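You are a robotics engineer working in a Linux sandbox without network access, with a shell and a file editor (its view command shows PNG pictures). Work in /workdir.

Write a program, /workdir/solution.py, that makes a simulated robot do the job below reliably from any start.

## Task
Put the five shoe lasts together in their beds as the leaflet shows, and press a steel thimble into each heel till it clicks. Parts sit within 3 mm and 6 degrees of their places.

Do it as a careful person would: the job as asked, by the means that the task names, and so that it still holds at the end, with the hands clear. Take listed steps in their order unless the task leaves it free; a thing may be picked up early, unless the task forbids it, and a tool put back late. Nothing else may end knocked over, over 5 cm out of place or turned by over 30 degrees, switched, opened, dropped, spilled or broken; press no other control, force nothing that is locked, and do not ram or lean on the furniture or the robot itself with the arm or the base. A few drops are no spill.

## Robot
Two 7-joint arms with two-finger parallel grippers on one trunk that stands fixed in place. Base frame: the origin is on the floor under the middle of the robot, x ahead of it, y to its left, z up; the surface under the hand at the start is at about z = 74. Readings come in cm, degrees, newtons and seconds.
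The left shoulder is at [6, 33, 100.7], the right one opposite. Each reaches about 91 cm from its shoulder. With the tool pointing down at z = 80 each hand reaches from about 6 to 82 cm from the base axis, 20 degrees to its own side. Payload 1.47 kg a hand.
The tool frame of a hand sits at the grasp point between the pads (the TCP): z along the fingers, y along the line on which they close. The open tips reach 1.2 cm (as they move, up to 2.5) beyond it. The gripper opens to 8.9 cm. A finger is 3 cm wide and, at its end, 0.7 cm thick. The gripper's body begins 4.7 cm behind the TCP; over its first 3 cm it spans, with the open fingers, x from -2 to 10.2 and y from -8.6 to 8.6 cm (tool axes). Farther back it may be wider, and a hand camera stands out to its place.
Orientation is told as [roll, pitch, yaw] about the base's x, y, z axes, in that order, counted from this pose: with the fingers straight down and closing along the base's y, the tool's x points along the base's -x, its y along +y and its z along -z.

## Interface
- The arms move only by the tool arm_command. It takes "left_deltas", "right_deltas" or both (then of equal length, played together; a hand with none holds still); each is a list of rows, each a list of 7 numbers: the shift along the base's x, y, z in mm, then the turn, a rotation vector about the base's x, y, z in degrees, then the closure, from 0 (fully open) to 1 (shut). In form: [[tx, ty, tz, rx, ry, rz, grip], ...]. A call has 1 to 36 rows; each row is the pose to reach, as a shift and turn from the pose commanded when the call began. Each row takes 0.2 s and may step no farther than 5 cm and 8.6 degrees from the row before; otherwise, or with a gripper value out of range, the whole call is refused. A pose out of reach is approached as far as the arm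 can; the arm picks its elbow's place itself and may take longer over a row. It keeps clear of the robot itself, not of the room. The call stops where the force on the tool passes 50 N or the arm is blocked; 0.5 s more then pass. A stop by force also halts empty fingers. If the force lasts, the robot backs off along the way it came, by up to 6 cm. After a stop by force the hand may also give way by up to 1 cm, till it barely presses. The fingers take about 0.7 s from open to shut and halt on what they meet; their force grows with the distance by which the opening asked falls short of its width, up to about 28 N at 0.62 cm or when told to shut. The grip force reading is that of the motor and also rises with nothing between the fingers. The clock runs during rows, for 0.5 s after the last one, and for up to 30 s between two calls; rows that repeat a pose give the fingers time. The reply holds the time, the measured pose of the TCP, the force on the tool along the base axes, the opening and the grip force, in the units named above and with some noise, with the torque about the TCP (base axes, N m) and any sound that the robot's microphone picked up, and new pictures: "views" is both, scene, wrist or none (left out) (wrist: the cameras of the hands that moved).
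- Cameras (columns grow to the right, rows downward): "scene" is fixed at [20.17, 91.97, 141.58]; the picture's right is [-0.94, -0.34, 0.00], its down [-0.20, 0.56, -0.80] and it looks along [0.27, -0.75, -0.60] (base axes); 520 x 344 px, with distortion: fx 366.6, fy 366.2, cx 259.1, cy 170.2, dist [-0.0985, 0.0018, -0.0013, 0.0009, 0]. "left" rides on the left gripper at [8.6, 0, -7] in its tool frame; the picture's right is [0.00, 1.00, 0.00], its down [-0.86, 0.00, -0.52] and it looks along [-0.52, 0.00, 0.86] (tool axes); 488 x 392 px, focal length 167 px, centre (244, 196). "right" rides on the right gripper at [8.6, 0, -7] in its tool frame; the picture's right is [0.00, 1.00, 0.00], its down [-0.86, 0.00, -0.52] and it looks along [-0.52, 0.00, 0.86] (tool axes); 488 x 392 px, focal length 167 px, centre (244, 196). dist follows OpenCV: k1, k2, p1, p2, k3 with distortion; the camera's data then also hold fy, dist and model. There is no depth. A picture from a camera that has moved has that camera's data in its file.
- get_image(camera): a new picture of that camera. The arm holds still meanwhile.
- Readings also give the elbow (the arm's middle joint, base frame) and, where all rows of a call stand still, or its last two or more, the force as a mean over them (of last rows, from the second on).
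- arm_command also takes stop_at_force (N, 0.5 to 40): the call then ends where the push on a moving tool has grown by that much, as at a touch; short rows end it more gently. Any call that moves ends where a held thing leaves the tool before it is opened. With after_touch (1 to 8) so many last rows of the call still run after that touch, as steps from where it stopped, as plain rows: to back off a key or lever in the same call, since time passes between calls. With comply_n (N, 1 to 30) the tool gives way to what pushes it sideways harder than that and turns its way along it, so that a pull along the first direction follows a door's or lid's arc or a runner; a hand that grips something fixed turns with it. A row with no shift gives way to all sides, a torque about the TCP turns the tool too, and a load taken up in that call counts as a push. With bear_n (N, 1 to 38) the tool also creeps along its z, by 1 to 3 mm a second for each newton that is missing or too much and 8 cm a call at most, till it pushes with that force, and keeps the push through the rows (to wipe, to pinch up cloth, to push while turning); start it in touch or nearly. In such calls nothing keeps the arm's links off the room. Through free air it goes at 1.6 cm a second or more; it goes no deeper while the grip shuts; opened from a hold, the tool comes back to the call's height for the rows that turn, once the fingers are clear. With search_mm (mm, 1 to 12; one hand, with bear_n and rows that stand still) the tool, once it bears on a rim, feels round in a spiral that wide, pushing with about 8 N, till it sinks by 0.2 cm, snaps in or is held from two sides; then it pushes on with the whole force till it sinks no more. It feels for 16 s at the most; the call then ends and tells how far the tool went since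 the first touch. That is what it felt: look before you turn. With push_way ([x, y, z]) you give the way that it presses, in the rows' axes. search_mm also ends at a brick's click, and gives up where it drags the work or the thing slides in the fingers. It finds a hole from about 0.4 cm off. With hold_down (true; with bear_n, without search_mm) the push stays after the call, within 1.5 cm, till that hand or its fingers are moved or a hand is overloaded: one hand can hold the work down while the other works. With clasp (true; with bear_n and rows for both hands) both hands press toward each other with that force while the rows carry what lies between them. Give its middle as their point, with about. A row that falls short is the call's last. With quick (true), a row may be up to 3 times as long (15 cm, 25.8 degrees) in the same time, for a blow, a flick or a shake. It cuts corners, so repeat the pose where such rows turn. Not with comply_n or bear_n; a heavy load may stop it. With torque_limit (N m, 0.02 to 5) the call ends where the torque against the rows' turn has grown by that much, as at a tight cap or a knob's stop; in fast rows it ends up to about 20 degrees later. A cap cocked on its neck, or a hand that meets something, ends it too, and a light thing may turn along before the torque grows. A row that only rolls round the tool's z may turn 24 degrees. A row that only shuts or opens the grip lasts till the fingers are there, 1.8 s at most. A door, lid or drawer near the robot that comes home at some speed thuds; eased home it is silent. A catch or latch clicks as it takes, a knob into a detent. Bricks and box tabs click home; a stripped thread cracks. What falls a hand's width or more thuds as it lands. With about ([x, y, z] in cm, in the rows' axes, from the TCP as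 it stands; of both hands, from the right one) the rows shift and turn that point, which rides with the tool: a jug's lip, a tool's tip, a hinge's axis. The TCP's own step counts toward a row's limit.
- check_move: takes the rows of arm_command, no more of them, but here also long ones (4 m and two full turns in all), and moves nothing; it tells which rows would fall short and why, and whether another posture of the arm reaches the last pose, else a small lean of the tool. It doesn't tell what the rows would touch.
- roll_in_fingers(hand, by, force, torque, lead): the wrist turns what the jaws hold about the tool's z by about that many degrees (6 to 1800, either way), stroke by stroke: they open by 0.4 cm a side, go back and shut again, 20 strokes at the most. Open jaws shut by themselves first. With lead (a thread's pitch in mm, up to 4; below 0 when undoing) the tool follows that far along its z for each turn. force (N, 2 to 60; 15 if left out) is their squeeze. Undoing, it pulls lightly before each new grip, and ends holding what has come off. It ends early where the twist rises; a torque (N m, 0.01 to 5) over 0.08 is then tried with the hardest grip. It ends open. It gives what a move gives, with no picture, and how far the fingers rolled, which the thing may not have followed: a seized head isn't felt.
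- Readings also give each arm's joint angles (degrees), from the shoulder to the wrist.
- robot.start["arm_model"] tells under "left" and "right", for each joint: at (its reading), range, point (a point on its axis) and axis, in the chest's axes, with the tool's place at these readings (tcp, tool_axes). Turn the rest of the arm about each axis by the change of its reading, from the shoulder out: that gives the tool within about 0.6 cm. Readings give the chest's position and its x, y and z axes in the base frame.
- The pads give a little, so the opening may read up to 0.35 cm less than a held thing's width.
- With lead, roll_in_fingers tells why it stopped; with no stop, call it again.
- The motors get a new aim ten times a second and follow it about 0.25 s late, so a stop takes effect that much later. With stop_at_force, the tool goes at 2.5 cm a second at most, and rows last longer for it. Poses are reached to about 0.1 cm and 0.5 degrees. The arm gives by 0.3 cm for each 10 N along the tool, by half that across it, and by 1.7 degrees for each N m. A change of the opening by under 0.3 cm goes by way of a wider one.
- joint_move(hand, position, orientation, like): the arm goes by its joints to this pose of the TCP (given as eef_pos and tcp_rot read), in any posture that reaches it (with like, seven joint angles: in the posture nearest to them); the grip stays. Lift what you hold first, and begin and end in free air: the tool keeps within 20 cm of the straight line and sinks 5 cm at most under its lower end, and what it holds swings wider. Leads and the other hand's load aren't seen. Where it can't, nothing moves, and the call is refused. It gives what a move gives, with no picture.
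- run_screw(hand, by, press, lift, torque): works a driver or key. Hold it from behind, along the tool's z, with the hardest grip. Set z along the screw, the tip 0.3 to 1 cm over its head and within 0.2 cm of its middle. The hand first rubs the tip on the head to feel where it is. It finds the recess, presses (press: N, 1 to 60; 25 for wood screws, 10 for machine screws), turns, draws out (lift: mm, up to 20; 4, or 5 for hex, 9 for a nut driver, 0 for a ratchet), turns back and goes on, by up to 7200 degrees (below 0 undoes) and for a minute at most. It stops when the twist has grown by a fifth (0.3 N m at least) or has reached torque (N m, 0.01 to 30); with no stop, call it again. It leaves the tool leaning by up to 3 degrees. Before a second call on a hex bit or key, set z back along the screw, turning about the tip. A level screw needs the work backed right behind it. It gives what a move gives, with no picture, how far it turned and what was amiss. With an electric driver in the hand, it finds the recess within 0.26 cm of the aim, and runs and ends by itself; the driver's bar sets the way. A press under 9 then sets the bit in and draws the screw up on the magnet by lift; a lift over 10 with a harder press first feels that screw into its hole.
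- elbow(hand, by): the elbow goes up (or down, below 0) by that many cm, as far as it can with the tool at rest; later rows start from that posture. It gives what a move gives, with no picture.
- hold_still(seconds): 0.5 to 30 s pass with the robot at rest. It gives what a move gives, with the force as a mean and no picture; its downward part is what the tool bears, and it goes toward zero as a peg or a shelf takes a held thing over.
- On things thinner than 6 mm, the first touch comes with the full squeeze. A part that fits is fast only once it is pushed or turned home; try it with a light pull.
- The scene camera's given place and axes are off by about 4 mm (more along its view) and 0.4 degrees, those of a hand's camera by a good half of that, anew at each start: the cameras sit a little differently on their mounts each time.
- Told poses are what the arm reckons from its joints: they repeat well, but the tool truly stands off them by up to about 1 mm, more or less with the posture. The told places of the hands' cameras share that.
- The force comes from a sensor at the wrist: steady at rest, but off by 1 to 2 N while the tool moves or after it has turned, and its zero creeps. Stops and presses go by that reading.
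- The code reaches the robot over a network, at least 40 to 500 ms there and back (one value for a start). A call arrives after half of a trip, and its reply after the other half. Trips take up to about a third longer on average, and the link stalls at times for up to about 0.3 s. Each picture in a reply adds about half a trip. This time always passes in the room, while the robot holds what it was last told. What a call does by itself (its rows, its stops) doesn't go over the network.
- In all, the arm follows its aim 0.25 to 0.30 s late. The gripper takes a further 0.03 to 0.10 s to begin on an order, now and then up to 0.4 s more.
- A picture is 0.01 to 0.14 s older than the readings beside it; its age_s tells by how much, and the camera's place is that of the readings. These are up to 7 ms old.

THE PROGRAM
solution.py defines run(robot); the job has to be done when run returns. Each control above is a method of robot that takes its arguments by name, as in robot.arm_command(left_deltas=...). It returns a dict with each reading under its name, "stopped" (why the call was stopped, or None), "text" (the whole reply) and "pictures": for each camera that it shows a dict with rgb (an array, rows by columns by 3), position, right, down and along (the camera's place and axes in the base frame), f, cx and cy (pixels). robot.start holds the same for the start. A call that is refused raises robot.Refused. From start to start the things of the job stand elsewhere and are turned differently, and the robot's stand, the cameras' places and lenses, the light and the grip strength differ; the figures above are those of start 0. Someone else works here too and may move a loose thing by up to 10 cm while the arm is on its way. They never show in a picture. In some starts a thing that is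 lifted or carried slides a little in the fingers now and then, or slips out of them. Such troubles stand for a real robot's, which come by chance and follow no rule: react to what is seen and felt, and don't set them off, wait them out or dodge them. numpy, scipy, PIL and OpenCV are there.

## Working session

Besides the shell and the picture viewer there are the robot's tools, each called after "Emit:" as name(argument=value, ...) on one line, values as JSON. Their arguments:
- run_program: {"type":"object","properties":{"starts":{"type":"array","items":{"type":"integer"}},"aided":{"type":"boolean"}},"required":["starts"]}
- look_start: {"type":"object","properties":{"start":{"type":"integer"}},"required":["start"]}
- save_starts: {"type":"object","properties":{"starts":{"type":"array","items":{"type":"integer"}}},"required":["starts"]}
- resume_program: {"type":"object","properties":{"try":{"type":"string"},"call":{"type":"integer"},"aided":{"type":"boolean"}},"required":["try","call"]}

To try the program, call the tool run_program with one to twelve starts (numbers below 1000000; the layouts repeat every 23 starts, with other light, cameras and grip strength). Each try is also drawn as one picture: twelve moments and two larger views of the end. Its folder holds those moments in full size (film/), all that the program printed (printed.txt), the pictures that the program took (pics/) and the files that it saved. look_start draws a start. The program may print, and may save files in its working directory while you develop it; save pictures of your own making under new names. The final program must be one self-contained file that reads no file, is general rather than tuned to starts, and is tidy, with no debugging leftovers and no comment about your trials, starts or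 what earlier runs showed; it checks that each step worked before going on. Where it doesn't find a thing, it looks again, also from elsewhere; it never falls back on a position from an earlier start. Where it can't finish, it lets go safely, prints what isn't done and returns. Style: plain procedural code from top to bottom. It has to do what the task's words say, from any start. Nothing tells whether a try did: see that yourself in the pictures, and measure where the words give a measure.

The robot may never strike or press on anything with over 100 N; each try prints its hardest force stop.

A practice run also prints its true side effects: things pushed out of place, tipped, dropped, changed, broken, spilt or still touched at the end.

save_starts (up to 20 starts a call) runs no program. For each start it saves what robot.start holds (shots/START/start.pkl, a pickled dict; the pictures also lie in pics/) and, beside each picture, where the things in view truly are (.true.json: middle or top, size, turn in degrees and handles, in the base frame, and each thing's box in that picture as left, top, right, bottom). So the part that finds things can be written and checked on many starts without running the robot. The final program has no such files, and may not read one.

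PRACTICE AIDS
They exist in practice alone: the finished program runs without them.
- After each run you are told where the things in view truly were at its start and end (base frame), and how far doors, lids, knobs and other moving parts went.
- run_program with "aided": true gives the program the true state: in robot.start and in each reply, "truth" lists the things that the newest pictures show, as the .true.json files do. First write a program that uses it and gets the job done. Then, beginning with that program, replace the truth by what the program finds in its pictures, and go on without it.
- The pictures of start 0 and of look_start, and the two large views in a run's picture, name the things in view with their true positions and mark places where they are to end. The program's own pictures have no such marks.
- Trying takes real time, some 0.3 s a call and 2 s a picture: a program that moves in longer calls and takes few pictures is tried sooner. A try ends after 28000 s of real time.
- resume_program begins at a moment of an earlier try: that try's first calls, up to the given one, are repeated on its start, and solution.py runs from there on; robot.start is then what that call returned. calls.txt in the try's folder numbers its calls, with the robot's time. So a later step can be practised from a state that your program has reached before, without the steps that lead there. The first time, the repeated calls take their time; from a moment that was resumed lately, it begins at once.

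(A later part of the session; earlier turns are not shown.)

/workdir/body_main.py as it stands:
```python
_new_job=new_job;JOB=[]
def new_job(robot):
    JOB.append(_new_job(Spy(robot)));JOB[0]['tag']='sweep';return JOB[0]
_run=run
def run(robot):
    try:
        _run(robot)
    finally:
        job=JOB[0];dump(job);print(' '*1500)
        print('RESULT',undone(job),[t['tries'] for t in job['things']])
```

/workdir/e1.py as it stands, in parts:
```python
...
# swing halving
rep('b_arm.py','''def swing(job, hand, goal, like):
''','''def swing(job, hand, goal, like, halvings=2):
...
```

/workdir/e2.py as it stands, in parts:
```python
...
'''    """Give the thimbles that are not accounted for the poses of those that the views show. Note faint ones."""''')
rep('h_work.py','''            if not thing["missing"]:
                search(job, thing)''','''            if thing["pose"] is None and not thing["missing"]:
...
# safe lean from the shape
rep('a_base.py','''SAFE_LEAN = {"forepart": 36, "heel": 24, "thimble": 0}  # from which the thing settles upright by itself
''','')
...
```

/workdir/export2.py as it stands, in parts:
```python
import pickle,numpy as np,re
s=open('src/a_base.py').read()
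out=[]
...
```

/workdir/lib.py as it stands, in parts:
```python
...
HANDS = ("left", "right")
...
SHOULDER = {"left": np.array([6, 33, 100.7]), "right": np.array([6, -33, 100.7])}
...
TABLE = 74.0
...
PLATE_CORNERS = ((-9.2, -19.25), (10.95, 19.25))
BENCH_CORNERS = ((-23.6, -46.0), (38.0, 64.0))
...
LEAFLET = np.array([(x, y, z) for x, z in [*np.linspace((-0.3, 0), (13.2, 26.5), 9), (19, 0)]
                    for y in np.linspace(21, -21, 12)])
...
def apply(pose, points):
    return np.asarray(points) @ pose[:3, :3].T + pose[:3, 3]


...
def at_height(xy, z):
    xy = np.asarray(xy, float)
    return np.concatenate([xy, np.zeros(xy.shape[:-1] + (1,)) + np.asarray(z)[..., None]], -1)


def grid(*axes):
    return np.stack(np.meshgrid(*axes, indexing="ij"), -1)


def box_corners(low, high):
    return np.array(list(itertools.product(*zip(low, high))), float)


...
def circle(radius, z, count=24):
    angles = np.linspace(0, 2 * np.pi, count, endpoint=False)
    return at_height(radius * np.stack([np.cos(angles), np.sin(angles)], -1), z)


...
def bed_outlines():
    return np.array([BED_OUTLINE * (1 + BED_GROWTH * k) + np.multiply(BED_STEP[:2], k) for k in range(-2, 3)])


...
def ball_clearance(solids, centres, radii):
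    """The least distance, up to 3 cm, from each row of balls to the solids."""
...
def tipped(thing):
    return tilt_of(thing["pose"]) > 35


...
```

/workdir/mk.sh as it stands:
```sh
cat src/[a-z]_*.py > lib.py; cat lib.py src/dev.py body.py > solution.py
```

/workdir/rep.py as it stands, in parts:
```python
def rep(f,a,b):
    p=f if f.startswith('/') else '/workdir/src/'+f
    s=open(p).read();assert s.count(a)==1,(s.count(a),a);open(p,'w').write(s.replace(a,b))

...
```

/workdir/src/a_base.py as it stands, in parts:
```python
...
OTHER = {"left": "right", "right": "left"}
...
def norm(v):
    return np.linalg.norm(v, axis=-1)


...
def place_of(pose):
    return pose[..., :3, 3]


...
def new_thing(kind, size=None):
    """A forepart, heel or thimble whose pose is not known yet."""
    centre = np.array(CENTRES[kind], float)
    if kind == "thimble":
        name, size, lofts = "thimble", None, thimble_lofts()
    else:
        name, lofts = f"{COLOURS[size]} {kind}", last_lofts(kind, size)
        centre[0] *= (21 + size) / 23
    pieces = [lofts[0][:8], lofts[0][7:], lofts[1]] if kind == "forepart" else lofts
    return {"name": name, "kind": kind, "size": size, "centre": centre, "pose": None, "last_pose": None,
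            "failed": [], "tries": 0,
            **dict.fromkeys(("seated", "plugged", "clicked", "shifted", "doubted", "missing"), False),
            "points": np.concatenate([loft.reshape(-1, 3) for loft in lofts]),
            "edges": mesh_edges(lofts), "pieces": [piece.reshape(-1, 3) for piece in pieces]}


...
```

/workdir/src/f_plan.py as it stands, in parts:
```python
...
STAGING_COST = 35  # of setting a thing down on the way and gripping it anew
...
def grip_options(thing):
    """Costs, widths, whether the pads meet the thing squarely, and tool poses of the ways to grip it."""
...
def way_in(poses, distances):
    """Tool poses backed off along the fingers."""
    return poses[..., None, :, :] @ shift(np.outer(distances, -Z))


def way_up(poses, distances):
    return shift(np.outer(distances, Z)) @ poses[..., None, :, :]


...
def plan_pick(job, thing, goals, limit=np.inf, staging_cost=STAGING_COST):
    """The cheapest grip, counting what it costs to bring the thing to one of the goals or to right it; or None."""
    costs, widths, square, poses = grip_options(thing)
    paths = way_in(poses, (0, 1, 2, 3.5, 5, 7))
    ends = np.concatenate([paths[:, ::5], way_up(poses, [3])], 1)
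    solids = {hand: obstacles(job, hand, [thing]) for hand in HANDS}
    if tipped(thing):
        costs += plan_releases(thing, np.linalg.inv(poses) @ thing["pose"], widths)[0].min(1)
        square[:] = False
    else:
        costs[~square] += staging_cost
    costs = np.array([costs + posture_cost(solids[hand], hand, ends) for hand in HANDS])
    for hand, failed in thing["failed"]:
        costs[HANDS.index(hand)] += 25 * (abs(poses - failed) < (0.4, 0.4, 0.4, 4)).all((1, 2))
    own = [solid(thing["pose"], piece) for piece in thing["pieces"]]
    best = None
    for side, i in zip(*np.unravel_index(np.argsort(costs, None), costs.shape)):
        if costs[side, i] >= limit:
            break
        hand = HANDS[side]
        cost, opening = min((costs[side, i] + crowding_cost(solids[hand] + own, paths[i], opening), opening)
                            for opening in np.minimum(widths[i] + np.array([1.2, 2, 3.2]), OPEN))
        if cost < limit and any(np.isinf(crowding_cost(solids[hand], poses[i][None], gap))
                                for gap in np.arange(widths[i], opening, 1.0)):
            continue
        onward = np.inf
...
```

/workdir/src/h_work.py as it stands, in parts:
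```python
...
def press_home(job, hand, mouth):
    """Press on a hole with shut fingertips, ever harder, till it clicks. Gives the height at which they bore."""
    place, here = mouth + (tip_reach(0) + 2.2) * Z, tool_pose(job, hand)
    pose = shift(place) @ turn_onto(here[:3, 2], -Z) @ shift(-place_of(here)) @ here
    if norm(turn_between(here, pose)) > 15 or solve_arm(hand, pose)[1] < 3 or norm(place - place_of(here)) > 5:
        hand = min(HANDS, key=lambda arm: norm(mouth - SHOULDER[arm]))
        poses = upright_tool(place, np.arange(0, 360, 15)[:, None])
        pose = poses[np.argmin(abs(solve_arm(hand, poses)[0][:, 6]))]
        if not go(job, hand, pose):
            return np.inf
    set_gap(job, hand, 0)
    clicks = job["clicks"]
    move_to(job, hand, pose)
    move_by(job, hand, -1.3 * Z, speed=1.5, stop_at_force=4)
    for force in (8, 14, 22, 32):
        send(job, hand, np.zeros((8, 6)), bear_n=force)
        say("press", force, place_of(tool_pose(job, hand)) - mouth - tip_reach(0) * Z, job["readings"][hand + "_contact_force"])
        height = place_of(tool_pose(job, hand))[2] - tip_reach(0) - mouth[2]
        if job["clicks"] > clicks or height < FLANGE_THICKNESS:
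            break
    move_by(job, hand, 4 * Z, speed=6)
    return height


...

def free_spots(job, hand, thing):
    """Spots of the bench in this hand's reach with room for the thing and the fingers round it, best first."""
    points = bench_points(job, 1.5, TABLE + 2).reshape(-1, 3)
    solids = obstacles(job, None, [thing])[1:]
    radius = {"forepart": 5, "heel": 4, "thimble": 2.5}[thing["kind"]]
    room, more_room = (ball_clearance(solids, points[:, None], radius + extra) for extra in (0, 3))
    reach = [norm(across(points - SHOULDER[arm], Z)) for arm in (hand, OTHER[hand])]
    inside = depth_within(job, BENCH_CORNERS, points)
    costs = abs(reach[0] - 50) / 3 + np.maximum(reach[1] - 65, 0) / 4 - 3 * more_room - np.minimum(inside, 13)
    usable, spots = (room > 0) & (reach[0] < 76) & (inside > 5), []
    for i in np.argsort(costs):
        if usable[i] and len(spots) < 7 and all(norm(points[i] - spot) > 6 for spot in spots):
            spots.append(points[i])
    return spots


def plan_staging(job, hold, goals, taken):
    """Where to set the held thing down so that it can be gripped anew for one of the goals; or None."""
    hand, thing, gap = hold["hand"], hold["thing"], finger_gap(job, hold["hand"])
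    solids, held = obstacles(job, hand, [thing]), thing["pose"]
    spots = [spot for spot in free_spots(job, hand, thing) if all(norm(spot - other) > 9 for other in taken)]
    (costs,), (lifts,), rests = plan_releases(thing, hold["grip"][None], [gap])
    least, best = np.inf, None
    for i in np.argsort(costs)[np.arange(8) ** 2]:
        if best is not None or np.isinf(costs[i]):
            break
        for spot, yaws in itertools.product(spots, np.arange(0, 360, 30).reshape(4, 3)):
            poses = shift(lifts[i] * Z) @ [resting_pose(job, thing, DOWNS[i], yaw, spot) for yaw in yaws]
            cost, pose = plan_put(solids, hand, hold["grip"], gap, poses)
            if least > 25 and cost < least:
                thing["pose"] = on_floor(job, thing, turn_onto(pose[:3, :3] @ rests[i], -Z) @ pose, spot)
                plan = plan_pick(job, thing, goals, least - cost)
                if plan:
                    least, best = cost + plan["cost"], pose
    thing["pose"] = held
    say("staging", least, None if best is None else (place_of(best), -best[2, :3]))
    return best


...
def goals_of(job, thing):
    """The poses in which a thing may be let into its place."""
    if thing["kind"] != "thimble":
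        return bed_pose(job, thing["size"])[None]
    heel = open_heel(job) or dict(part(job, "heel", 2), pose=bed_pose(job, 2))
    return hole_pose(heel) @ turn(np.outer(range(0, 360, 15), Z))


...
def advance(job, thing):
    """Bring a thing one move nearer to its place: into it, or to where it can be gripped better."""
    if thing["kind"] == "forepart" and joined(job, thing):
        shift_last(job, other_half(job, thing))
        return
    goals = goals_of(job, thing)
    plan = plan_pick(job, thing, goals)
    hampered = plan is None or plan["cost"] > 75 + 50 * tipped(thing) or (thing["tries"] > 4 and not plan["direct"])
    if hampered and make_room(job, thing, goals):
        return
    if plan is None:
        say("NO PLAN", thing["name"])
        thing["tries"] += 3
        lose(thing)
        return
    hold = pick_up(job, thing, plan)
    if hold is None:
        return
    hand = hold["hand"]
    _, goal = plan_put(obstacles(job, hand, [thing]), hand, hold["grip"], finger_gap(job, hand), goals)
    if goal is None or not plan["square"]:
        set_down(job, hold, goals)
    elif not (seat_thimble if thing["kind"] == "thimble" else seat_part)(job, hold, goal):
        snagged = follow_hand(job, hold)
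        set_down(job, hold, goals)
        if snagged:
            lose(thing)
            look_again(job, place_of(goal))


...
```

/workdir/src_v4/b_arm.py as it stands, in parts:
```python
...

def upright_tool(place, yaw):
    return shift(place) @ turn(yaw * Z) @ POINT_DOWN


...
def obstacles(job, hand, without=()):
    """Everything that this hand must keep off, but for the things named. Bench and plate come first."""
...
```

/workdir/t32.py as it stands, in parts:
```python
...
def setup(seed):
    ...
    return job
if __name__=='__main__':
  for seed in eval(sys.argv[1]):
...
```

```bash
cd /workdir; cp body_main.py body.py; sh mk.sh; timeout 500 python3 t32.py "range(6,23,2)"
```

```text
6 6 [62.6 -7. ] FAIL 191 rf l c35 >(56,30); rf l c35 >(56,30); rf l c35 >(56,30); rf l c35 >(56,30); rf l c35 >(56,30); rf l c35 >(56,30); rf l c35 >(56,30); rf l c35 >(56,30); rf l c35 >(56,30); rf l c35 >(56,30); rf l c35 >(56,30); rf l c35 >(56,30); rf l c35 >(56,30); rf l c35 >(56,30); rf l c35 >(56,30); rf l c35 >(56,30); bf l c35 >(69,24);
8 8 [62.6  8. ] FAIL 164 yf l c35 >(56,49); yh r c35 >(70,-22); yh r c35 >(70,-22); yh r c35 >(70,-22); yh r c35 >(70,-22); yh r c35 >(70,-22); yh r c35 >(70,-22); yh r c35 >(70,-22); yh r c35 >(70,-22); yh r c35 >(70,-22); yh r c35 >(70,-22); yh r c35 >(70,-22); yh r c35 >(70,-22); yh r c35 >(70,-22); yh r c35 >(70,-22); yh r c35 >(70,-22); yh r c35 >(
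10 10 [57.6  3. ] ok 2 
12 12 [62.6  3. ] ok 3 rf l c35 >(56,42);
14 14 [57.6 -7. ] ok 5 rf l c35 >(50,24); yh r c93 >(48,24);
16 16 [57.6  3. ] ok 4 tt r c102 >(55,-25);
18 18 [62.6 -2. ] ok 3 rf l c36 >(60,28);
22 22 [57.6 -2. ] ok 3 rf l c35 >(55,28); bf l c53 >(55,28);
```

Emit:
look_start(start=8)

```text
clock: 0.0
left_eef_pos: [45.55, 32.53, 98.47]
left_tcp_rot: [0.0, 0.0, 0.1]
left_contact_force: [0.0, 0.0, 0.0]
left_ft_torque: [0.0, 0.0, 0.0]
left_finger_gap: 8.89
left_finger_force: 0.1
left_joint angles: [-65.7, -29.9, 56.9, 128.1, 26.2, 71.4, 158.4]
left_elbow: [5.01, 20.1, 127.48]
right_eef_pos: [45.48, -8.29, 98.16]
right_tcp_rot: [0.0, 0.0, 0.1]
right_contact_force: [0.0, 0.0, 0.0]
right_ft_torque: [0.0, 0.0, 0.0]
right_finger_gap: 8.89
right_finger_force: 0.0
right_joint angles: [26.2, -1.2, 5.8, 115.9, 0.1, 65.3, -148.2]
right_elbow: [9.89, -30.48, 130.1]
chest position: [-0.0, 0.02, 100.7]
chest axes: [[1.0, 0.0004, 0.0], [-0.0004, 1.0, 0.0], [0.0, 0.0, 1.0]]
pictures: runs/027_start8/pics/000_scene.png, runs/027_start8/pics/000_right.png, runs/027_start8/pics/000_left.png
```

View /workdir/runs/027_start8/pics/000_scene.png

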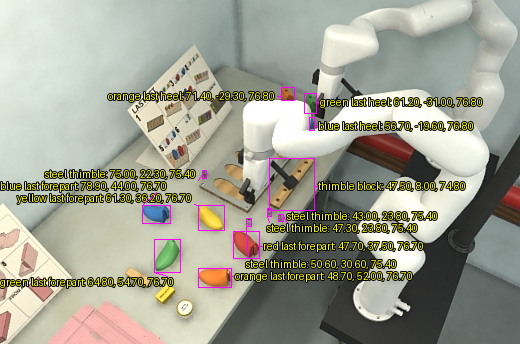

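```bash
cd /workdir; cat > t33.py <<'E'
from t32 import *
import matplotlib
E
python3 -c "import matplotlib" ; grep -n "def bench_points" -A8 src/*.py; grep -n "def resting_pose" -A16 src/*.py;  grep -n "def on_floor" -A12 src/*.py; grep -n "def tipped" -A5 src/*.py
cat > t33.py <<'E'
from t32 import *
def draw(job,fn,extra=()):
    S=9;im=np.full((75*S,130*S,3),255,np.uint8)
    def px(p): p=np.asarray(p);return np.stack([(70-p[...,1])*S,(105-p[...,0])*S],-1).round().astype(np.int32)
    def poly(p,c,t=1): 
        h=cv2.convexHull(px(p))
        cv2.fillConvexPoly(im,h,c) if t<0 else cv2.polylines(im,[h],True,c,t)
    for C in (PLATE_CORNERS,BENCH_CORNERS): poly(apply(job['plate'],box_corners((*C[0],0),(*C[1],0))),(0,0,0))
    poly(apply(job['leaflet'],LEAFLET),(100,100,100))
    for o in bed_outlines(): poly(apply(job['plate'],at_height(o,0)),(0,120,160))
    g=at_height(grid(np.arange(30,105,.5),np.arange(-60,70,.5)),TABLE+.5).reshape(-1,3)
    for p in g[ball_clearance(job['clutter'],g[:,None],0)<0]: cv2.circle(im,tuple(px(p).tolist()),3,(150,150,150),-1)
    cols=[(0,200,220),(0,160,0),(0,120,255),(255,60,0),(0,0,220)]
    for t in job['things']:
        if t['pose'] is not None: poly(apply(t['pose'],t['points']),cols[t['size']] if t['size'] is not None else (0,0,0),-1)
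    for h in HANDS:
        for r in (70,76,82): cv2.circle(im,tuple(px(SHOULDER[h]).tolist()),r*S,(200,200,255),1)
    for x in range(30,105,10): cv2.putText(im,str(x),tuple(px((x,70)).tolist()),0,.4,(0,0,0))
    for y in range(-50,70,10): cv2.putText(im,str(y),tuple(px((31,y)).tolist()),0,.4,(0,0,0))
    for p in extra: cv2.circle(im,tuple(px(p).tolist()),5,(255,0,255),2)
    cv2.imwrite(fn,im)
if __name__=='__main__':
    for s in (6,8):
        draw(setup(s),f'v/l{s}.png')
    cv2.imwrite('v/a.png',np.concatenate([cv2.imread(f'v/l{s}.png') for s in (6,8)]))
E
python3 t33.py
```

```text
src/d_parts.py:139:def bench_points(job, cell, z, near=None, radius=0):
src/d_parts.py-140-    """A grid of points at the level z, over the bench or round a spot."""
src/d_parts.py-141-    low, high = apply(job["plate"], at_height(BENCH_CORNERS, 0)) if near is None else (near - radius, near + radius)
src/d_parts.py-142-    return at_height(grid(np.arange(low[0], high[0], cell), np.arange(low[1], high[1], cell)), z)
src/d_parts.py-143-
src/d_parts.py-144-
src/d_parts.py-145-def colour_spots(job, views):
src/d_parts.py-146-    """The middles of the patches where most views agree on the part's colour, largest first."""
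src/d_parts.py-147-    points = bench_points(job, 0.4, TABLE + 2)
src/d_parts.py:135:def resting_pose(job, thing, rest, yaw, spot):
src/d_parts.py-136-    return on_floor(job, thing, turn(yaw * Z) @ turn_onto(np.array(rest, float), -Z), spot)
src/d_parts.py-137-
src/d_parts.py-138-
src/d_parts.py-139-def bench_points(job, cell, z, near=None, radius=0):
src/d_parts.py-140-    """A grid of points at the level z, over the bench or round a spot."""
src/d_parts.py-141-    low, high = apply(job["plate"], at_height(BENCH_CORNERS, 0)) if near is None else (near - radius, near + radius)
src/d_parts.py-142-    return at_height(grid(np.arange(low[0], high[0], cell), np.arange(low[1], high[1], cell)), z)
src/d_parts.py-143-
src/d_parts.py-144-
src/d_parts.py-145-def colour_spots(job, views):
src/d_parts.py-146-    """The middles of the patches where most views agree on the part's colour, largest first."""
src/d_parts.py-147-    points = bench_points(job, 0.4, TABLE + 2)
src/d_parts.py-148-    votes = np.array([sample(masked(view["own"], view["unsure"]), project(view, points)) for view in views])
src/d_parts.py-149-    count, patches, stats, _ = cv2.connectedComponentsWithStats((mean_seen(votes) > 0.6).astype(np.uint8))
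src/d_parts.py-150-    order = sorted(range(1, count), key=lambda i: -stats[i, cv2.CC_STAT_AREA])
src/d_parts.py-151-    spots = [points[patches == i].mean(0) for i in order if stats[i, cv2.CC_STAT_AREA] > 25]
src/d_parts.py:129:def on_floor(job, thing, pose, spot):
src/d_parts.py-130-    """The pose shifted so that the thing touches bench or plate with its centre over the spot."""
src/d_parts.py-131-    lift = floor_at(job, spot) - apply(pose, thing["points"])[:, 2].min()
src/d_parts.py-132-    return shift(at_height((spot - apply(pose, thing["centre"]))[:2], lift)) @ pose
src/d_parts.py-133-
src/d_parts.py-134-
src/d_parts.py-135-def resting_pose(job, thing, rest, yaw, spot):
src/d_parts.py-136-    return on_floor(job, thing, turn(yaw * Z) @ turn_onto(np.array(rest, float), -Z), spot)
src/d_parts.py-137-
src/d_parts.py-138-
src/d_parts.py-139-def bench_points(job, cell, z, near=None, radius=0):
src/d_parts.py-140-    """A grid of points at the level z, over the bench or round a spot."""
src/d_parts.py-141-    low, high = apply(job["plate"], at_height(BENCH_CORNERS, 0)) if near is None else (near - radius, near + radius)
src/d_parts.py:173:def tipped(thing):
src/d_parts.py-174-    return tilt_of(thing["pose"]) > 35
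src/d_parts.py-175-
src/d_parts.py-176-
src/d_parts.py-177-def settle_on(job, thing, views, start, level):
src/d_parts.py-178-    """Fit from a starting pose, level on the bench or freely. Gives the fit's quality and the pose."""Traceback (most recent call last):
  File "<string>", line 1, in <module>
    import matplotlib
ModuleNotFoundError: No module named 'matplotlib'
```

View /workdir/v/a.png

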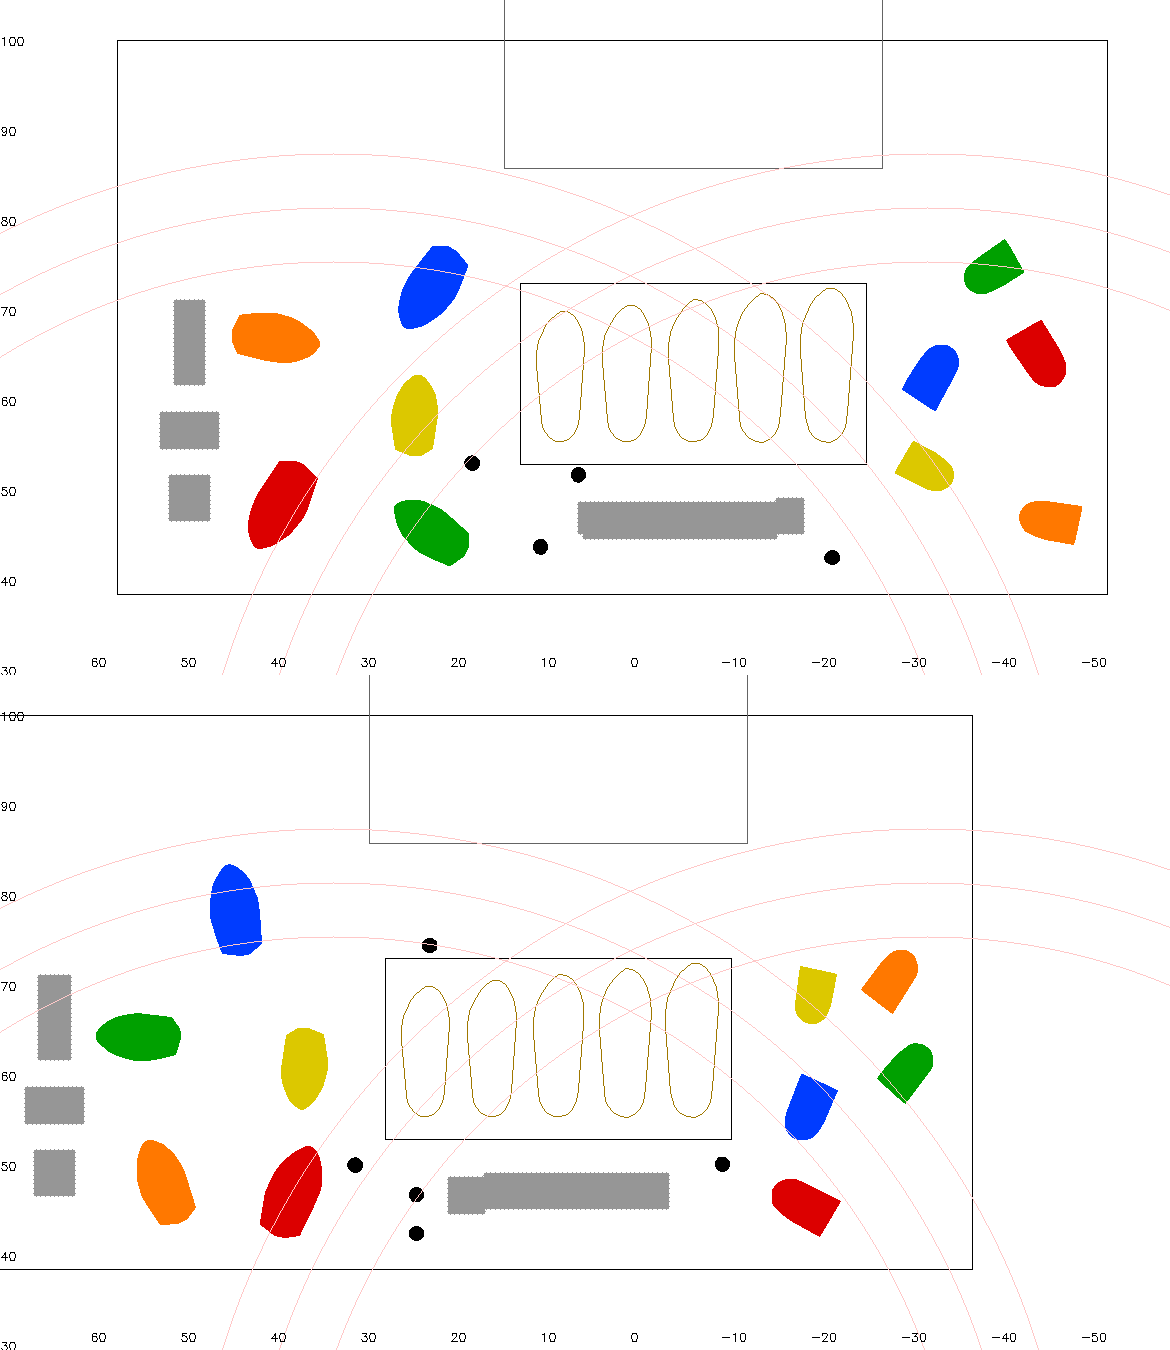

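```bash
cd /workdir; rm -rf src_v5; cp -r src src_v5; cat > /tmp/p.py <<'E'
from rep import *
rep('f_plan.py','''    costs, widths, square, poses = grip_options(thing)
    paths = way_in(poses, (0, 1, 2, 3.5, 5, 7))
    ends = np.concatenate([paths[:, ::5], way_up(poses, [3])], 1)
    solids = {hand: obstacles(job, hand, [thing]) for hand in HANDS}
    if tipped(thing):
''','''    costs, widths, square, poses = grip_options(thing)
    if tipped(thing):
''')
rep('f_plan.py','''        costs[~square] += staging_cost
''','''        costs[~square] += staging_cost
    costs, widths, square, poses = (column[costs < limit] for column in (costs, widths, square, poses))
    if not len(costs):
        return None
    paths = way_in(poses, (0, 1, 2, 3.5, 5, 7))
    ends = np.concatenate([paths[:, ::5], way_up(poses, [3])], 1)
    solids = {hand: obstacles(job, hand, [thing]) for hand in HANDS}
''')
rep('h_work.py','''def free_spots(job, hand, thing):
    """Spots of the bench in this hand's reach with room for the thing and the fingers round it, best first."""''','''def free_spots(job, hand, thing, goal):
    """Spots with room for the thing and the fingers, in reach of this hand and of the one by the goal; best first."""''')
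rep('h_work.py','''for arm in (hand, OTHER[hand])]''','''for arm in (hand, nearer_hand(place_of(goal)))]''')
rep('h_work.py','''    costs = abs(reach[0] - 50) / 3 + np.maximum(reach[1] - 65, 0) / 4 - 3 * more_room - np.minimum(inside, 13)''','''    costs = abs(reach[0] - 50) / 3 + (np.maximum(reach[1] - 60, 0) / 3.5) ** 2 - 3 * more_room - np.minimum(inside, 13)''')
rep('h_work.py','''len(spots) < 7 and all(norm(points[i] - spot) > 6 for''','''len(spots) < 16 and all(norm(points[i] - spot) > 4 for''')
rep('h_work.py','''free_spots(job, hand, thing) if''','''free_spots(job, hand, thing, goals[0]) if''')
rep('h_work.py','''        for spot, yaws in itertools.product(spots, np.arange(0, 360, 30).reshape(4, 3)):''','''        for spot, yaws in itertools.product(spots, np.arange(0, 360, 15).reshape(8, 3)):''')
rep('h_work.py','''plan_pick(job, thing, goals, least - cost)''','''plan_pick(job, thing, goals, least - cost, 3 * STAGING_COST)''')
rep('h_work.py','''        hand = min(HANDS, key=lambda arm: norm(mouth - SHOULDER[arm]))
''','''        hand = nearer_hand(mouth)
''')
rep('a_base.py','''def upright_tool(''','''def nearer_hand(point):
    return min(HANDS, key=lambda hand: norm(point - SHOULDER[hand]))


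def upright_tool(''') if 'def upright_tool(' in open('src/a_base.py').read() else rep('b_arm.py','''def upright_tool(''','''def nearer_hand(point):
    return min(HANDS, key=lambda hand: norm(point - SHOULDER[hand]))


def upright_tool(''')
rep('h_work.py','''    goals = goals_of(job, thing)
    plan = plan_pick(job, thing, goals)
    hampered''','''    goals = goals_of(job, thing)
    plan = plan_pick(job, thing, goals, staging_cost=STAGING_COST * min(1 + thing["stagings"], 3))
    hampered''')
rep('h_work.py','''    if goal is None or not plan["square"]:
''','''    if goal is None or not plan["square"]:
        thing["stagings"] += 1
''')
rep('a_base.py','''"failed": [], "tries": 0,''','''"failed": [], "tries": 0, "stagings": 0,''')
E
PYTHONPATH=. python3 /tmp/p.py; (timeout 500 python3 t32.py "range(0,23,2)" > /tmp/f0.txt &  timeout 500 python3 t32.py "range(1,23,2)" > /tmp/f1.txt; wait); cat /tmp/f0.txt /tmp/f1.txt
```

```text
0 0 [57.6  3. ] ok 5 tt l c34 >(40,18);
2 2 [62.6 -2. ] ok 4 yh r c41 >(52,27);
4 4 [57.6  3. ] ok 3 
6 6 [62.6 -7. ] ok 10 rf l c35 >(45,20); bf l c35 >(45,25);
8 8 [62.6  8. ] ok 5 yf l c35 >(56,49); yh r c35 >(45,-10);
10 10 [57.6  3. ] ok 3 
12 12 [62.6  3. ] ok 4 rf l c35 >(45,35);
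14 14 [57.6 -7. ] ok 8 rf l c35 >(48,24); yh r c93 >(48,24);
16 16 [57.6  3. ] ok 5 tt r c102 >(55,-25);
18 18 [62.6 -2. ] ok 5 rf l c36 >(45,24);
22 22 [57.6 -2. ] ok 5 rf l c35 >(42,27); bf l c53 >(42,27);
1 1 [62.6 -7. ] ok 7 yf l c60 >(63,36); rf l c35 >(56,22); bf l c36 >(56,22);
3 3 [67.6  8. ] ok 9 rf l c40 >(62,-17); yh r c97 >(54,-16);
5 5 [67.6  8. ] ok 65 oh r c46 >(50,-26); gh r c76 tt r c121 >(62,-20); tt r c36 >(57,-24);
7 7 [57.6  8. ] ok 3 yh r c38 >(52,-18);
9 9 [57.6  3. ] ok 2 
11 11 [62.6  8. ] ok 5 yf l c50 >(64,52); oh l c47 >(56,40); yh r c36 >(46,-18);
13 13 [57.6 -2. ] ok 3 bf l c36 >(40,24);
15 15 [62.6  8. ] ok 3 bf l c33
17 17 [62.6 -2. ] ok 3 
21 21 [67.6  8. ] ok 5 of l c111 >(62,38); yf l c59 >(56,52); rf l c32 bh r c48 >(50,-17);
```

```bash
cd /workdir; (timeout 560 python3 t32.py "range(23,200,2)" > /tmp/f0.txt &  sleep 3; timeout 560 python3 t32.py "range(24,200,2)" > /tmp/f1.txt; wait); cat /tmp/f0.txt /tmp/f1.txt | wc -l;  cat /tmp/f0.txt /tmp/f1.txt | grep "FAIL\|ROOM\|NOPLAN\|NOSTAGE"; cat /tmp/f0.txt /tmp/f1.txt | awk '{n=gsub(/>/,">"); if(n>3)print}'
```

```text
136
159 21 [67.6  8. ] ok 8 of l c111 >(65,36); tt l c1 >(57,54) ROOM; yf l c59 >(65,36); rf l c32 bh r c38 >(50,-17);
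44 21 [67.6  8. ] ok 7 rf l c1 >(59,-17) ROOM; of l c111 >(67,48); bh r c48 >(50,-17);
93 1 [62.6 -7. ] ok 7 yf l c60 >(63,36); rf l c35 >(52,22); bf l c38 >(52,22); rh r c48 >(56,-38);
139 1 [62.6 -7. ] ok 6 yf l c61 >(63,36); rf l c35 >(52,25); bf l c36 >(52,25); rh r c38 >(56,-38);
159 21 [67.6  8. ] ok 8 of l c111 >(65,36); tt l c1 >(57,54) ROOM; yf l c59 >(65,36); rf l c32 bh r c38 >(50,-17);
28 5 [67.6  8. ] ok 69 rf l c35 >(50,30); oh r c46 >(50,-26); tt r c121 >(62,-20); tt r c36 >(57,-24);
34 11 [62.6  8. ] ok 7 of l c57 >(64,52); yf l c50 >(64,52); oh l c49 >(56,40); yh r c35 >(46,-18); rh r c45 >(56,-24);
90 21 [67.6  8. ] ok 5 of l c66 >(62,38); yf l c59 >(56,52); rf l c32 oh r c44 >(53,-10); bh r c48 >(51,-18);
154 16 [57.6  3. ] ok 33 oh r c41 >(54,-25); bh r c44 >(54,-26); tt l c101 >(43,22); tt r c36 >(55,-25);
```

```bash
cd /workdir; ls runs | tail -22; for d in runs/02[3-6]_*; do awk -v d=$d '/^plan /{k=$2" "$3} /^lead/{ if (k ~ /heel/) print d, k, $0}' $d/printed.txt; done | cut -c6-150 | awk '{print}' | head -130
```

```text
022_start5
023_start11
023_start16
023_start19
023_start20
023_start21
023_start5
024_start11
024_start14
024_start18
024_start20
024_start21
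024_start3
025_start0
025_start16
025_start2
025_start5
026_start23
026_start25
026_start29
026_start31
027_start8
023_start11 green heel lead [0. 0. 0.] [-0.05  0.01  0.12] 0.12 [-1.0, -0.9, 4.2]
023_start11 yellow heel lead [0. 0. 0.] [-0.02 -0.02  0.35] 0.34 [0.9, 0.0, -1.5]
023_start11 yellow heel lead [0. 0. 0.] [ 0.04  0.01 -0.01] -0.01 [-0.5, 0.2, 2.5]
023_start11 red heel lead [0. 0. 0.] [-0.06  0.    0.02] 0.02 [-1.3, -0.3, 3.0]
023_start11 blue heel lead [0. 0. 0.] [0.   0.01 0.1 ] 0.09 [0.0, -0.1, 0.4]
023_start16 orange heel lead [0. 0. 0.] [-0.04 -0.01  0.3 ] 0.31 [0.9, -0.2, -1.6]
023_start16 orange heel lead [0. 0. 0.] [-0.05  0.02  0.37] 0.36 [0.2, 0.1, -1.5]
023_start16 orange heel lead [0.17 0.   0.  ] [0.15 0.02 0.01] 0.02 [-1.3, -0.6, 3.3]
023_start16 green heel lead [0. 0. 0.] [ 0.01  0.03 -0.01] -0.01 [-1.0, -0.7, 2.9]
023_start16 yellow heel lead [0. 0. 0.] [0.   0.   0.06] 0.05 [-1.0, -0.9, 4.0]
023_start16 red heel lead [0. 0. 0.] [0.02 0.03 0.01] 0.02 [0.5, 0.1, 2.8]
023_start16 blue heel lead [0. 0. 0.] [-0.02 -0.   -0.02] -0.03 [-0.6, -0.8, 2.7]
023_start19 orange heel lead [0. 0. 0.] [-0.06 -0.06  0.1 ] 0.09 [-0.2, -0.2, 0.6]
023_start19 green heel lead [0. 0. 0.] [-0.01  0.04  0.07] 0.05 [-1.1, -1.1, 3.2]
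023_start19 yellow heel lead [0. 0. 0.] [-0.01  0.04  0.44] 0.43 [0.1, -0.1, -0.5]
023_start19 yellow heel lead [0. 0. 0.] [-0.01  0.03  0.45] 0.46 [-0.2, 0.3, 0.6]
023_start19 yellow heel lead [0.17 0.   0.  ] [ 0.17  0.03 -0.01] -0.01 [-0.8, -0.4, 3.7]
023_start19 red heel lead [0. 0. 0.] [ 0.01 -0.01  0.08] 0.06 [0.3, -0.1, 0.7]
023_start19 blue heel lead [0. 0. 0.] [ 0.05 -0.   -0.03] -0.04 [-1.1, -0.7, 3.4]
023_start20 orange heel lead [0. 0. 0.] [0.05 0.03 0.03] 0.02 [-0.5, -0.5, 3.0]
023_start20 yellow heel lead [0. 0. 0.] [-0.06  0.07 -0.03] -0.03 [-1.2, -0.6, 2.7]
023_start20 red heel lead [0. 0. 0.] [0.02 0.02 0.01] 0.02 [-0.3, -0.5, 2.9]
023_start20 blue heel lead [0. 0. 0.] [-0.02  0.02  0.01] 0.03 [-0.9, -0.7, 2.9]
023_start21 green heel lead [0. 0. 0.] [0.05 0.03 0.04] 0.02 [0.8, 0.5, 2.7]
023_start21 yellow heel lead [0. 0. 0.] [ 0.08 -0.05  0.01] 0.0 [0.9, -0.3, 2.5]
023_start21 red heel lead [0. 0. 0.] [ 0.06  0.04 -0.  ] 0.01 [-1.3, -0.3, 2.7]
023_start21 blue heel lead [0. 0. 0.] [-0.03  0.02  0.06] 0.05 [-0.8, -0.6, 3.3]
023_start5 orange heel lead [0. 0. 0.] [0.03 0.09 0.01] 0.02 [-1.0, -0.9, 2.2]
023_start5 green heel lead [0. 0. 0.] [0.01 0.05 0.01] 0.01 [-0.2, -0.5, 2.2]
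023_start5 yellow heel lead [0. 0. 0.] [ 0.08 -0.02  0.03] 0.03 [-0.7, -0.4, 0.2]
023_start5 red heel lead [0. 0. 0.] [-0.05  0.04  0.01] 0.01 [-0.6, -0.6, 2.4]
023_start5 blue heel lead [0. 0. 0.] [-0.03  0.05  0.01] 0.01 [-0.6, -0.3, 2.8]
024_start11 orange heel lead [0. 0. 0.] [ 0.07 -0.07  0.03] 0.03 [-0.2, 0.1, 0.3]
024_start11 green heel lead [0. 0. 0.] [-0.12  0.04  0.17] 0.18 [0.1, 0.0, 0.5]
024_start11 yellow heel lead [0. 0. 0.] [ 0.01 -0.03 -0.05] -0.04 [-0.4, 0.4, 3.2]
024_start11 red heel lead [0. 0. 0.] [ 0.05 -0.02 -0.02] 0.01 [-0.3, 0.2, 2.7]
024_start11 blue heel lead [0. 0. 0.] [0.03 0.01 0.03] 0.03 [-1.2, -0.5, 2.8]
024_start14 orange heel lead [0. 0. 0.] [-0.01 -0.02  0.46] 0.46 [0.4, -0.1, 0.2]
024_start14 orange heel lead [0. 0. 0.] [0.   0.03 0.38] 0.39 [0.7, 0.3, -1.3]
024_start14 orange heel lead [0.17 0.   0.  ] [0.18 0.06 0.04] 0.03 [0.0, 0.0, 0.2]
024_start14 green heel lead [0. 0. 0.] [0.01 0.08 0.5 ] 0.5 [0.1, 0.2, 0.4]
024_start14 green heel lead [0. 0. 0.] [0.03 0.03 0.43] 0.44 [0.2, 0.3, 0.3]
024_start14 green heel lead [0.17 0.   0.  ] [0.21 0.08 0.03] 0.02 [-0.6, -0.6, 2.8]
024_start14 yellow heel lead [0. 0. 0.] [-0.01  0.05 -0.02] -0.01 [-0.9, -0.9, 3.6]
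024_start14 red heel lead [0. 0. 0.] [-0.07 -0.07  0.43] 0.45 [-0.4, 0.0, 0.7]
024_start14 red heel lead [0. 0. 0.] [-0.01  0.02  0.02] 0.02 [-0.4, -0.1, 0.0]
024_start14 blue heel lead [0. 0. 0.] [ 0.03 -0.01 -0.01] -0.01 [-0.1, 0.2, 0.4]
024_start14 orange heel lead [0. 0. 0.] [-0.05 -0.07  0.06] 0.07 [0.0, 0.5, 0.3]
024_start18 orange heel lead [0. 0. 0.] [-0.09  0.01  4.35] 4.36 [-0.3, -0.2, -0.5]
024_start18 orange heel lead [0. 0. 0.] [-0.02 -0.    4.4 ] 4.4 [-0.1, -0.1, 0.0]
024_start18 orange heel lead [0.17 0.   0.  ] [ 0.13 -0.06  4.34] 4.32 [-0.1, 0.1, 0.1]
024_start18 orange heel lead [0.09 0.15 0.  ] [-0.01  0.21  4.34] 4.33 [-0.2, 0.0, -0.2]
024_start18 orange heel lead [-0.08  0.15  0.  ] [-0.21  0.1   4.21] 4.2 [-0.8, -0.3, -0.2]
024_start18 orange heel lead [-0.17  0.    0.  ] [-0.27  0.06  4.3 ] 4.29 [-0.1, 0.2, 0.4]
024_start18 orange heel lead [-0.09 -0.15  0.  ] [-0.16 -0.17  4.24] 4.21 [-0.4, 0.0, 0.3]
024_start18 orange heel lead [ 0.08 -0.15  0.  ] [ 0.04 -0.19  4.28] 4.23 [-0.5, -0.1, 0.3]
024_start18 orange heel lead [0. 0. 0.] [-0.01  0.01  0.01] 0.03 [-0.9, 0.5, 2.6]
024_start18 green heel lead [0. 0. 0.] [ 0.02  0.03 -0.  ] -0.02 [0.9, 0.5, 2.7]
024_start18 yellow heel lead [0. 0. 0.] [-0.07  0.08  0.38] 0.39 [1.2, 1.1, -0.2]
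024_start18 yellow heel lead [0. 0. 0.] [-0.06 -0.02  0.41] 0.42 [0.2, 0.2, 0.4]
024_start18 yellow heel lead [0.17 0.   0.  ] [0.14 0.06 0.01] 0.01 [-0.4, -0.3, 2.5]
024_start18 red heel lead [0. 0. 0.] [-0.    0.02  0.03] 0.03 [-1.0, -0.3, 3.4]
024_start18 blue heel lead [0. 0. 0.] [ 0.04 -0.02 -0.01] 0.0 [-1.2, -0.3, 3.0]
024_start20 orange heel lead [0. 0. 0.] [0.02 0.04 0.04] 0.04 [-0.3, 0.1, 0.1]
024_start20 green heel lead [0. 0. 0.] [-0.03  0.06  0.01] -0.0 [-1.0, -0.8, 3.4]
024_start20 yellow heel lead [0. 0. 0.] [ 0.01  0.08 -0.  ] -0.02 [-0.1, -0.3, 2.4]
024_start20 red heel lead [0. 0. 0.] [0.05 0.02 0.09] 0.09 [-0.2, -0.1, 0.1]
024_start20 blue heel lead [0. 0. 0.] [0.04 0.01 0.03] 0.02 [-1.2, -0.6, 3.2]
024_start21 orange heel lead [0. 0. 0.] [0.04 0.01 0.07] 0.08 [-1.1, -0.7, 3.6]
024_start21 green heel lead [0. 0. 0.] [-0.01  0.05  0.06] 0.06 [-0.9, -1.4, 2.9]
024_start21 yellow heel lead [0. 0. 0.] [ 0.02  0.05 -0.01] -0.01 [-1.4, -0.1, 2.8]
024_start21 red heel lead [0. 0. 0.] [-0.06  0.02 -0.  ] -0.0 [0.8, 0.5, 2.6]
024_start21 blue heel lead [0. 0. 0.] [-0.04  0.02  0.05] 0.03 [-0.2, -0.4, 2.8]
024_start3 orange heel lead [0. 0. 0.] [ 0.01 -0.02  0.01] 0.02 [-1.0, -0.6, 2.9]
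024_start3 green heel lead [0. 0. 0.] [-0.03 -0.02  0.02] 0.02 [0.9, 0.3, 2.7]
024_start3 yellow heel lead [0. 0. 0.] [-0.01 -0.04  0.08] 0.07 [-0.2, 0.0, 0.3]
024_start3 red heel lead [0. 0. 0.] [-0.01  0.06 -0.05] -0.04 [-0.7, -0.9, 2.1]
024_start3 blue heel lead [0. 0. 0.] [0.02 0.   0.06] 0.05 [1.0, 0.2, 2.1]
025_start0 orange heel lead [0. 0. 0.] [-0.    0.05  0.05] 0.04 [-0.8, -0.6, 3.6]
025_start0 green heel lead [0. 0. 0.] [-0.03  0.05  0.03] 0.05 [-0.9, -1.0, 3.2]
025_start0 yellow heel lead [0. 0. 0.] [-0.13  0.01  0.23] 0.23 [0.1, 0.2, 0.6]
025_start0 red heel lead [0. 0. 0.] [-0.03 -0.01  0.05] 0.05 [0.0, 0.2, 0.5]
025_start0 blue heel lead [0. 0. 0.] [-0.08 -0.01  0.45] 0.46 [0.5, 0.0, 0.0]
025_start0 blue heel lead [0. 0. 0.] [0.   0.05 0.09] 0.08 [0.0, 0.0, 0.5]
025_start16 orange heel lead [0. 0. 0.] [-0.01 -0.06  0.03] 0.02 [-0.1, 0.0, 0.2]
025_start16 green heel lead [0. 0. 0.] [-0.03  0.02 -0.  ] -0.01 [0.1, 0.1, 2.3]
025_start16 yellow heel lead [0. 0. 0.] [-0.04  0.04 -0.02] 0.06 [-0.8, -0.8, 2.7]
025_start16 blue heel lead [0. 0. 0.] [0.03 0.06 0.07] 0.07 [0.0, 0.1, 0.3]
025_start2 orange heel lead [0. 0. 0.] [-0.08  0.01  0.31] 0.31 [-0.2, -0.1, -1.1]
025_start2 orange heel lead [0. 0. 0.] [-0.04  0.03  0.05] 0.04 [0.7, 0.4, 2.4]
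025_start2 green heel lead [0. 0. 0.] [0.02 0.01 0.09] 0.08 [0.8, -0.3, 0.5]
025_start2 red heel lead [0. 0. 0.] [-0.07  0.03  0.4 ] 0.39 [0.3, 0.3, 0.0]
025_start2 red heel lead [0. 0. 0.] [-0.02 -0.02  0.41] 0.4 [0.9, 0.5, 0.2]
025_start2 red heel lead [0.17 0.   0.  ] [ 0.17  0.09 -0.04] 0.01 [1.0, 2.5, 2.7]
025_start2 blue heel lead [0. 0. 0.] [ 0.   -0.01  0.05] 0.06 [-1.2, 0.9, 2.8]
025_start2 orange heel lead [0. 0. 0.] [0.02 0.02 0.07] 0.07 [0.0, -0.1, 0.4]
025_start5 orange heel lead [0. 0. 0.] [-0.08  0.04  0.43] 0.43 [0.2, 0.1, 0.2]
025_start5 orange heel lead [0. 0. 0.] [-0.03 -0.1   0.06] 0.05 [-0.5, -0.2, 0.3]
025_start5 yellow heel lead [0. 0. 0.] [-0.06 -0.03  0.33] 0.34 [0.3, 0.0, -0.6]
025_start5 yellow heel lead [0. 0. 0.] [-0.02 -0.05  0.42] 0.41 [0.2, 0.3, 0.7]
025_start5 yellow heel lead [0.17 0.   0.  ] [ 0.17 -0.02  0.01] 0.06 [-0.8, 0.2, 3.1]
025_start5 red heel lead [0. 0. 0.] [0.   0.03 0.  ] -0.01 [-1.1, -0.4, 2.6]
025_start5 blue heel lead [0. 0. 0.] [-0.01  0.05  0.04] 0.05 [-0.6, 0.0, 0.1]
026_start23 orange heel lead [0. 0. 0.] [-0.07 -0.03  0.33] 0.33 [0.0, 0.0, 0.0]
026_start23 orange heel lead [0. 0. 0.] [-0.06 -0.01  0.36] 0.36 [0.0, -0.2, 0.4]
026_start23 orange heel lead [0.17 0.   0.  ] [ 0.09  0.05 -0.07] -0.06 [-0.7, -0.6, 3.3]
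026_start23 green heel lead [0. 0. 0.] [-0.04  0.05  0.08] 0.09 [0.3, 0.1, 0.7]
026_start23 yellow heel lead [0. 0. 0.] [-0.33  0.07  5.65] 5.64 [0.2, 0.3, 0.4]
026_start23 yellow heel lead [0. 0. 0.] [-0.35  0.06  5.58] 5.57 [0.0, 0.5, 0.0]
026_start23 yellow heel lead [0.17 0.   0.  ] [-0.14  0.06  5.44] 5.43 [0.4, 0.5, 0.2]
026_start23 yellow heel lead [0.09 0.15 0.  ] [-0.19  0.17  5.5 ] 5.48 [0.3, 0.4, 0.4]
026_start23 yellow heel lead [-0.08  0.15  0.  ] [-0.42  0.14  5.52] 5.5 [0.6, -0.2, -0.2]
026_start23 yellow heel lead [-0.17  0.    0.  ] [-0.46  0.05  5.52] 5.52 [0.1, 0.0, 0.3]
026_start23 yellow heel lead [-0.09 -0.15  0.  ] [-0.39 -0.12  5.5 ] 5.47 [0.2, -0.1, 0.0]
026_start23 yellow heel lead [ 0.08 -0.15  0.  ] [-0.2  -0.14  5.5 ] 5.49 [0.4, 0.2, 0.2]
026_start23 yellow heel lead [0. 0. 0.] [-0.05  0.09  0.41] 0.4 [0.1, -0.1, 0.8]
026_start23 yellow heel lead [0. 0. 0.] [-0.03  0.02  0.3 ] 0.3 [-0.3, -0.4, -0.8]
026_start23 yellow heel lead [0.17 0.   0.  ] [0.12 0.03 0.  ] -0.01 [-0.7, -0.6, 2.5]
026_start23 red heel lead [0. 0. 0.] [-0.03 -0.03  0.02] 0.02 [0.1, 0.0, 0.0]
026_start23 blue heel lead [0. 0. 0.] [-0.06 -0.02 -0.01] -0.03 [-1.2, -0.7, 2.9]
026_start25 orange heel lead [0. 0. 0.] [-0.02  0.02  0.03] 0.03 [0.7, 0.1, 2.6]
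026_start25 green heel lead [0. 0. 0.] [-0.01  0.07  0.07] 0.07 [-0.1, 0.0, 0.5]
026_start25 yellow heel lead [0. 0. 0.] [-0.04  0.05  0.02] 0.01 [-0.3, -0.3, 2.6]
026_start25 red heel lead [0. 0. 0.] [-0.    0.01  0.05] 0.05 [-1.5, -0.3, 2.8]
026_start25 blue heel lead [0. 0. 0.] [-0.04  0.03  0.07] 0.07 [-0.8, -0.4, 2.6]
026_start29 orange heel lead [0. 0. 0.] [-0.03  0.05 -0.  ] 0.0 [-1.5, -0.9, 3.5]
026_start29 green heel lead [0. 0. 0.] [-0.04  0.03  0.05] 0.04 [1.0, -0.1, 2.8]
026_start29 yellow heel lead [0. 0. 0.] [-0.09  0.12 -0.  ] 0.0 [1.0, 0.6, 2.9]
026_start29 red heel lead [0. 0. 0.] [ 0.02 -0.03  0.41] 0.39 [0.2, -0.2, 0.0]
026_start29 red heel lead [0. 0. 0.] [-0.09  0.01  0.39] 0.4 [-0.1, 0.2, 0.5]
```

```bash
cd /workdir; cat t27.py; python3 t27.py 024_start14 024_start18 024_start20 024_start21 024_start3 025_start2 025_start5 026_start23 026_start25 026_start29 2>&1 | tail -70
```

```text
import pickle,sys,numpy as np
NOM={'forepart':[3.15,3.6,4.1,4.55,5.05],'heel':[-3.55,-3.4,-3.25,-3.15,-3.0]};C=["yellow", "green", "orange", "blue", "red"]
for d in sys.argv[1:]:
    S=pickle.load(open(f'runs/{d}/shots.pkl','rb'));p=pickle.load(open(f'runs/{d}/job.pkl','rb'))['plate'][:3,3]
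    x0=round((p[0]-47.6)/5)*5+47.6;print(d,'plate est-nom %.2f'%(p[0]-x0))
    for i,c in enumerate(C):
        out=[];last={}
        for n,s in enumerate(S):
            for t in s['truth'] or []:
                for k in NOM:
                    if t['name']==f'{c} last {k}' and abs(t['centre'][2]-77.95)<.12 and abs(t['centre'][0]-x0-NOM[k][i])<1:
                        v=round(t['centre'][0]-x0-NOM[k][i],2)
                        if last.get(k)!=v: out.append(f"{k[0]}{v:+.2f}@{n}:{s['tag']}/{(s.get('name') or '')[:1]}{(s.get('name') or ' ').split(' ')[-1][:1]}");last[k]=v
        print('  ',c,' '.join(out))
024_start14 plate est-nom 0.03
   yellow f-0.05@43:held/yf f-0.15@44:put/yf f+0.05@91:put/yh h-0.05@91:put/yh h+0.05@111:hover/tt
   green f-0.10@36:held/gf f+0.10@79:put/gh h+0.00@79:put/gh f+0.20@116:held/tt h+0.10@116:held/tt
   orange f-0.10@29:held/of f+0.00@70:held/oh f+0.10@71:put/oh h+0.05@71:put/oh f+0.20@123:held/tt h+0.15@123:held/tt f+0.10@147:put/oh h+0.05@147:put/oh
   blue f+0.15@62:held/bf f+0.25@104:put/bh h+0.15@104:put/bh h+0.25@130:hover/tt
   red f+0.05@55:held/rf f-0.05@56:put/rf f-0.15@97:held/rh f+0.05@98:put/rh h+0.00@98:put/rh
024_start18 plate est-nom 0.04
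   yellow f-0.15@48:held/yf f+0.05@111:put/yh h-0.05@111:put/yh
   green f+0.10@36:held/gf h+0.10@103:put/gh h+0.00@135:held/tt f+0.20@136:hover/tt
   orange f+0.10@29:held/of f+0.00@30:put/of f+0.10@74:held/oh f+0.20@77:held/oh h+0.15@97:put/oh h+0.05@141:held/tt
   blue f+0.05@67:held/bf f+0.15@123:put/bh h+0.15@123:put/bh h+0.05@147:held/tt
   red f+0.05@60:held/rf h+0.00@117:put/rh h+0.10@154:sweep/
024_start20 plate est-nom 0.03
   yellow f-0.05@49:held/yf f+0.15@93:put/yh h+0.15@93:put/yh f+0.25@111:held/tt
   green f-0.10@36:held/gf f+0.20@87:put/gh h+0.10@87:put/gh h+0.20@117:held/tt h+0.10@118:hover/tt
   orange f+0.00@29:held/of f+0.10@76:put/oh h-0.05@76:put/oh h+0.05@123:held/tt
   blue f+0.15@69:held/bf f+0.05@70:put/bf f+0.15@105:put/bh h+0.15@105:put/bh h+0.05@129:held/tt f+0.25@130:hover/tt h+0.15@130:hover/tt
   red f+0.05@61:held/rf f+0.15@99:put/rh h+0.10@99:put/rh
024_start21 plate est-nom 0.05
   yellow f-0.05@58:held/yf f+0.05@96:put/yh h-0.05@96:put/yh
   green f+0.00@46:held/gf f+0.20@90:put/gh h+0.10@90:put/gh
   orange f+0.00@39:held/of f+0.20@84:put/oh h+0.15@84:put/oh
   blue f-0.05@77:held/bf f+0.05@113:put/bh h-0.05@113:put/bh
   red f+0.05@70:held/rf h+0.00@102:put/rh f+0.15@148:sweep/
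024_start3 plate est-nom 0.01
   yellow f-0.05@52:held/yf f+0.05@103:put/yh h-0.05@103:put/yh h+0.05@121:held/tt h-0.05@122:hover/tt
   green f-0.10@36:held/gf f+0.00@90:put/gh h-0.10@90:put/gh
   orange f+0.10@29:held/of h+0.05@84:put/oh f+0.20@134:hover/tt
   blue f-0.05@77:held/bf f+0.15@115:put/bh h+0.05@115:put/bh h-0.05@139:held/tt h+0.05@140:hover/tt
   red f+0.15@64:held/rf f+0.05@109:put/rh h+0.10@109:put/rh h+0.00@145:held/tt f+0.15@146:sweep/ h+0.10@146:sweep/
Traceback (most recent call last):
  File "/workdir/t27.py", line 4, in <module>
    S=pickle.load(open(f'runs/{d}/shots.pkl','rb'));p=pickle.load(open(f'runs/{d}/job.pkl','rb'))['plate'][:3,3]
                  ~~~~^^^^^^^^^^^^^^^^^^^^^^^^^^^^
FileNotFoundError: [Errno 2] No such file or directory: 'runs/025_start2/shots.pkl'
```

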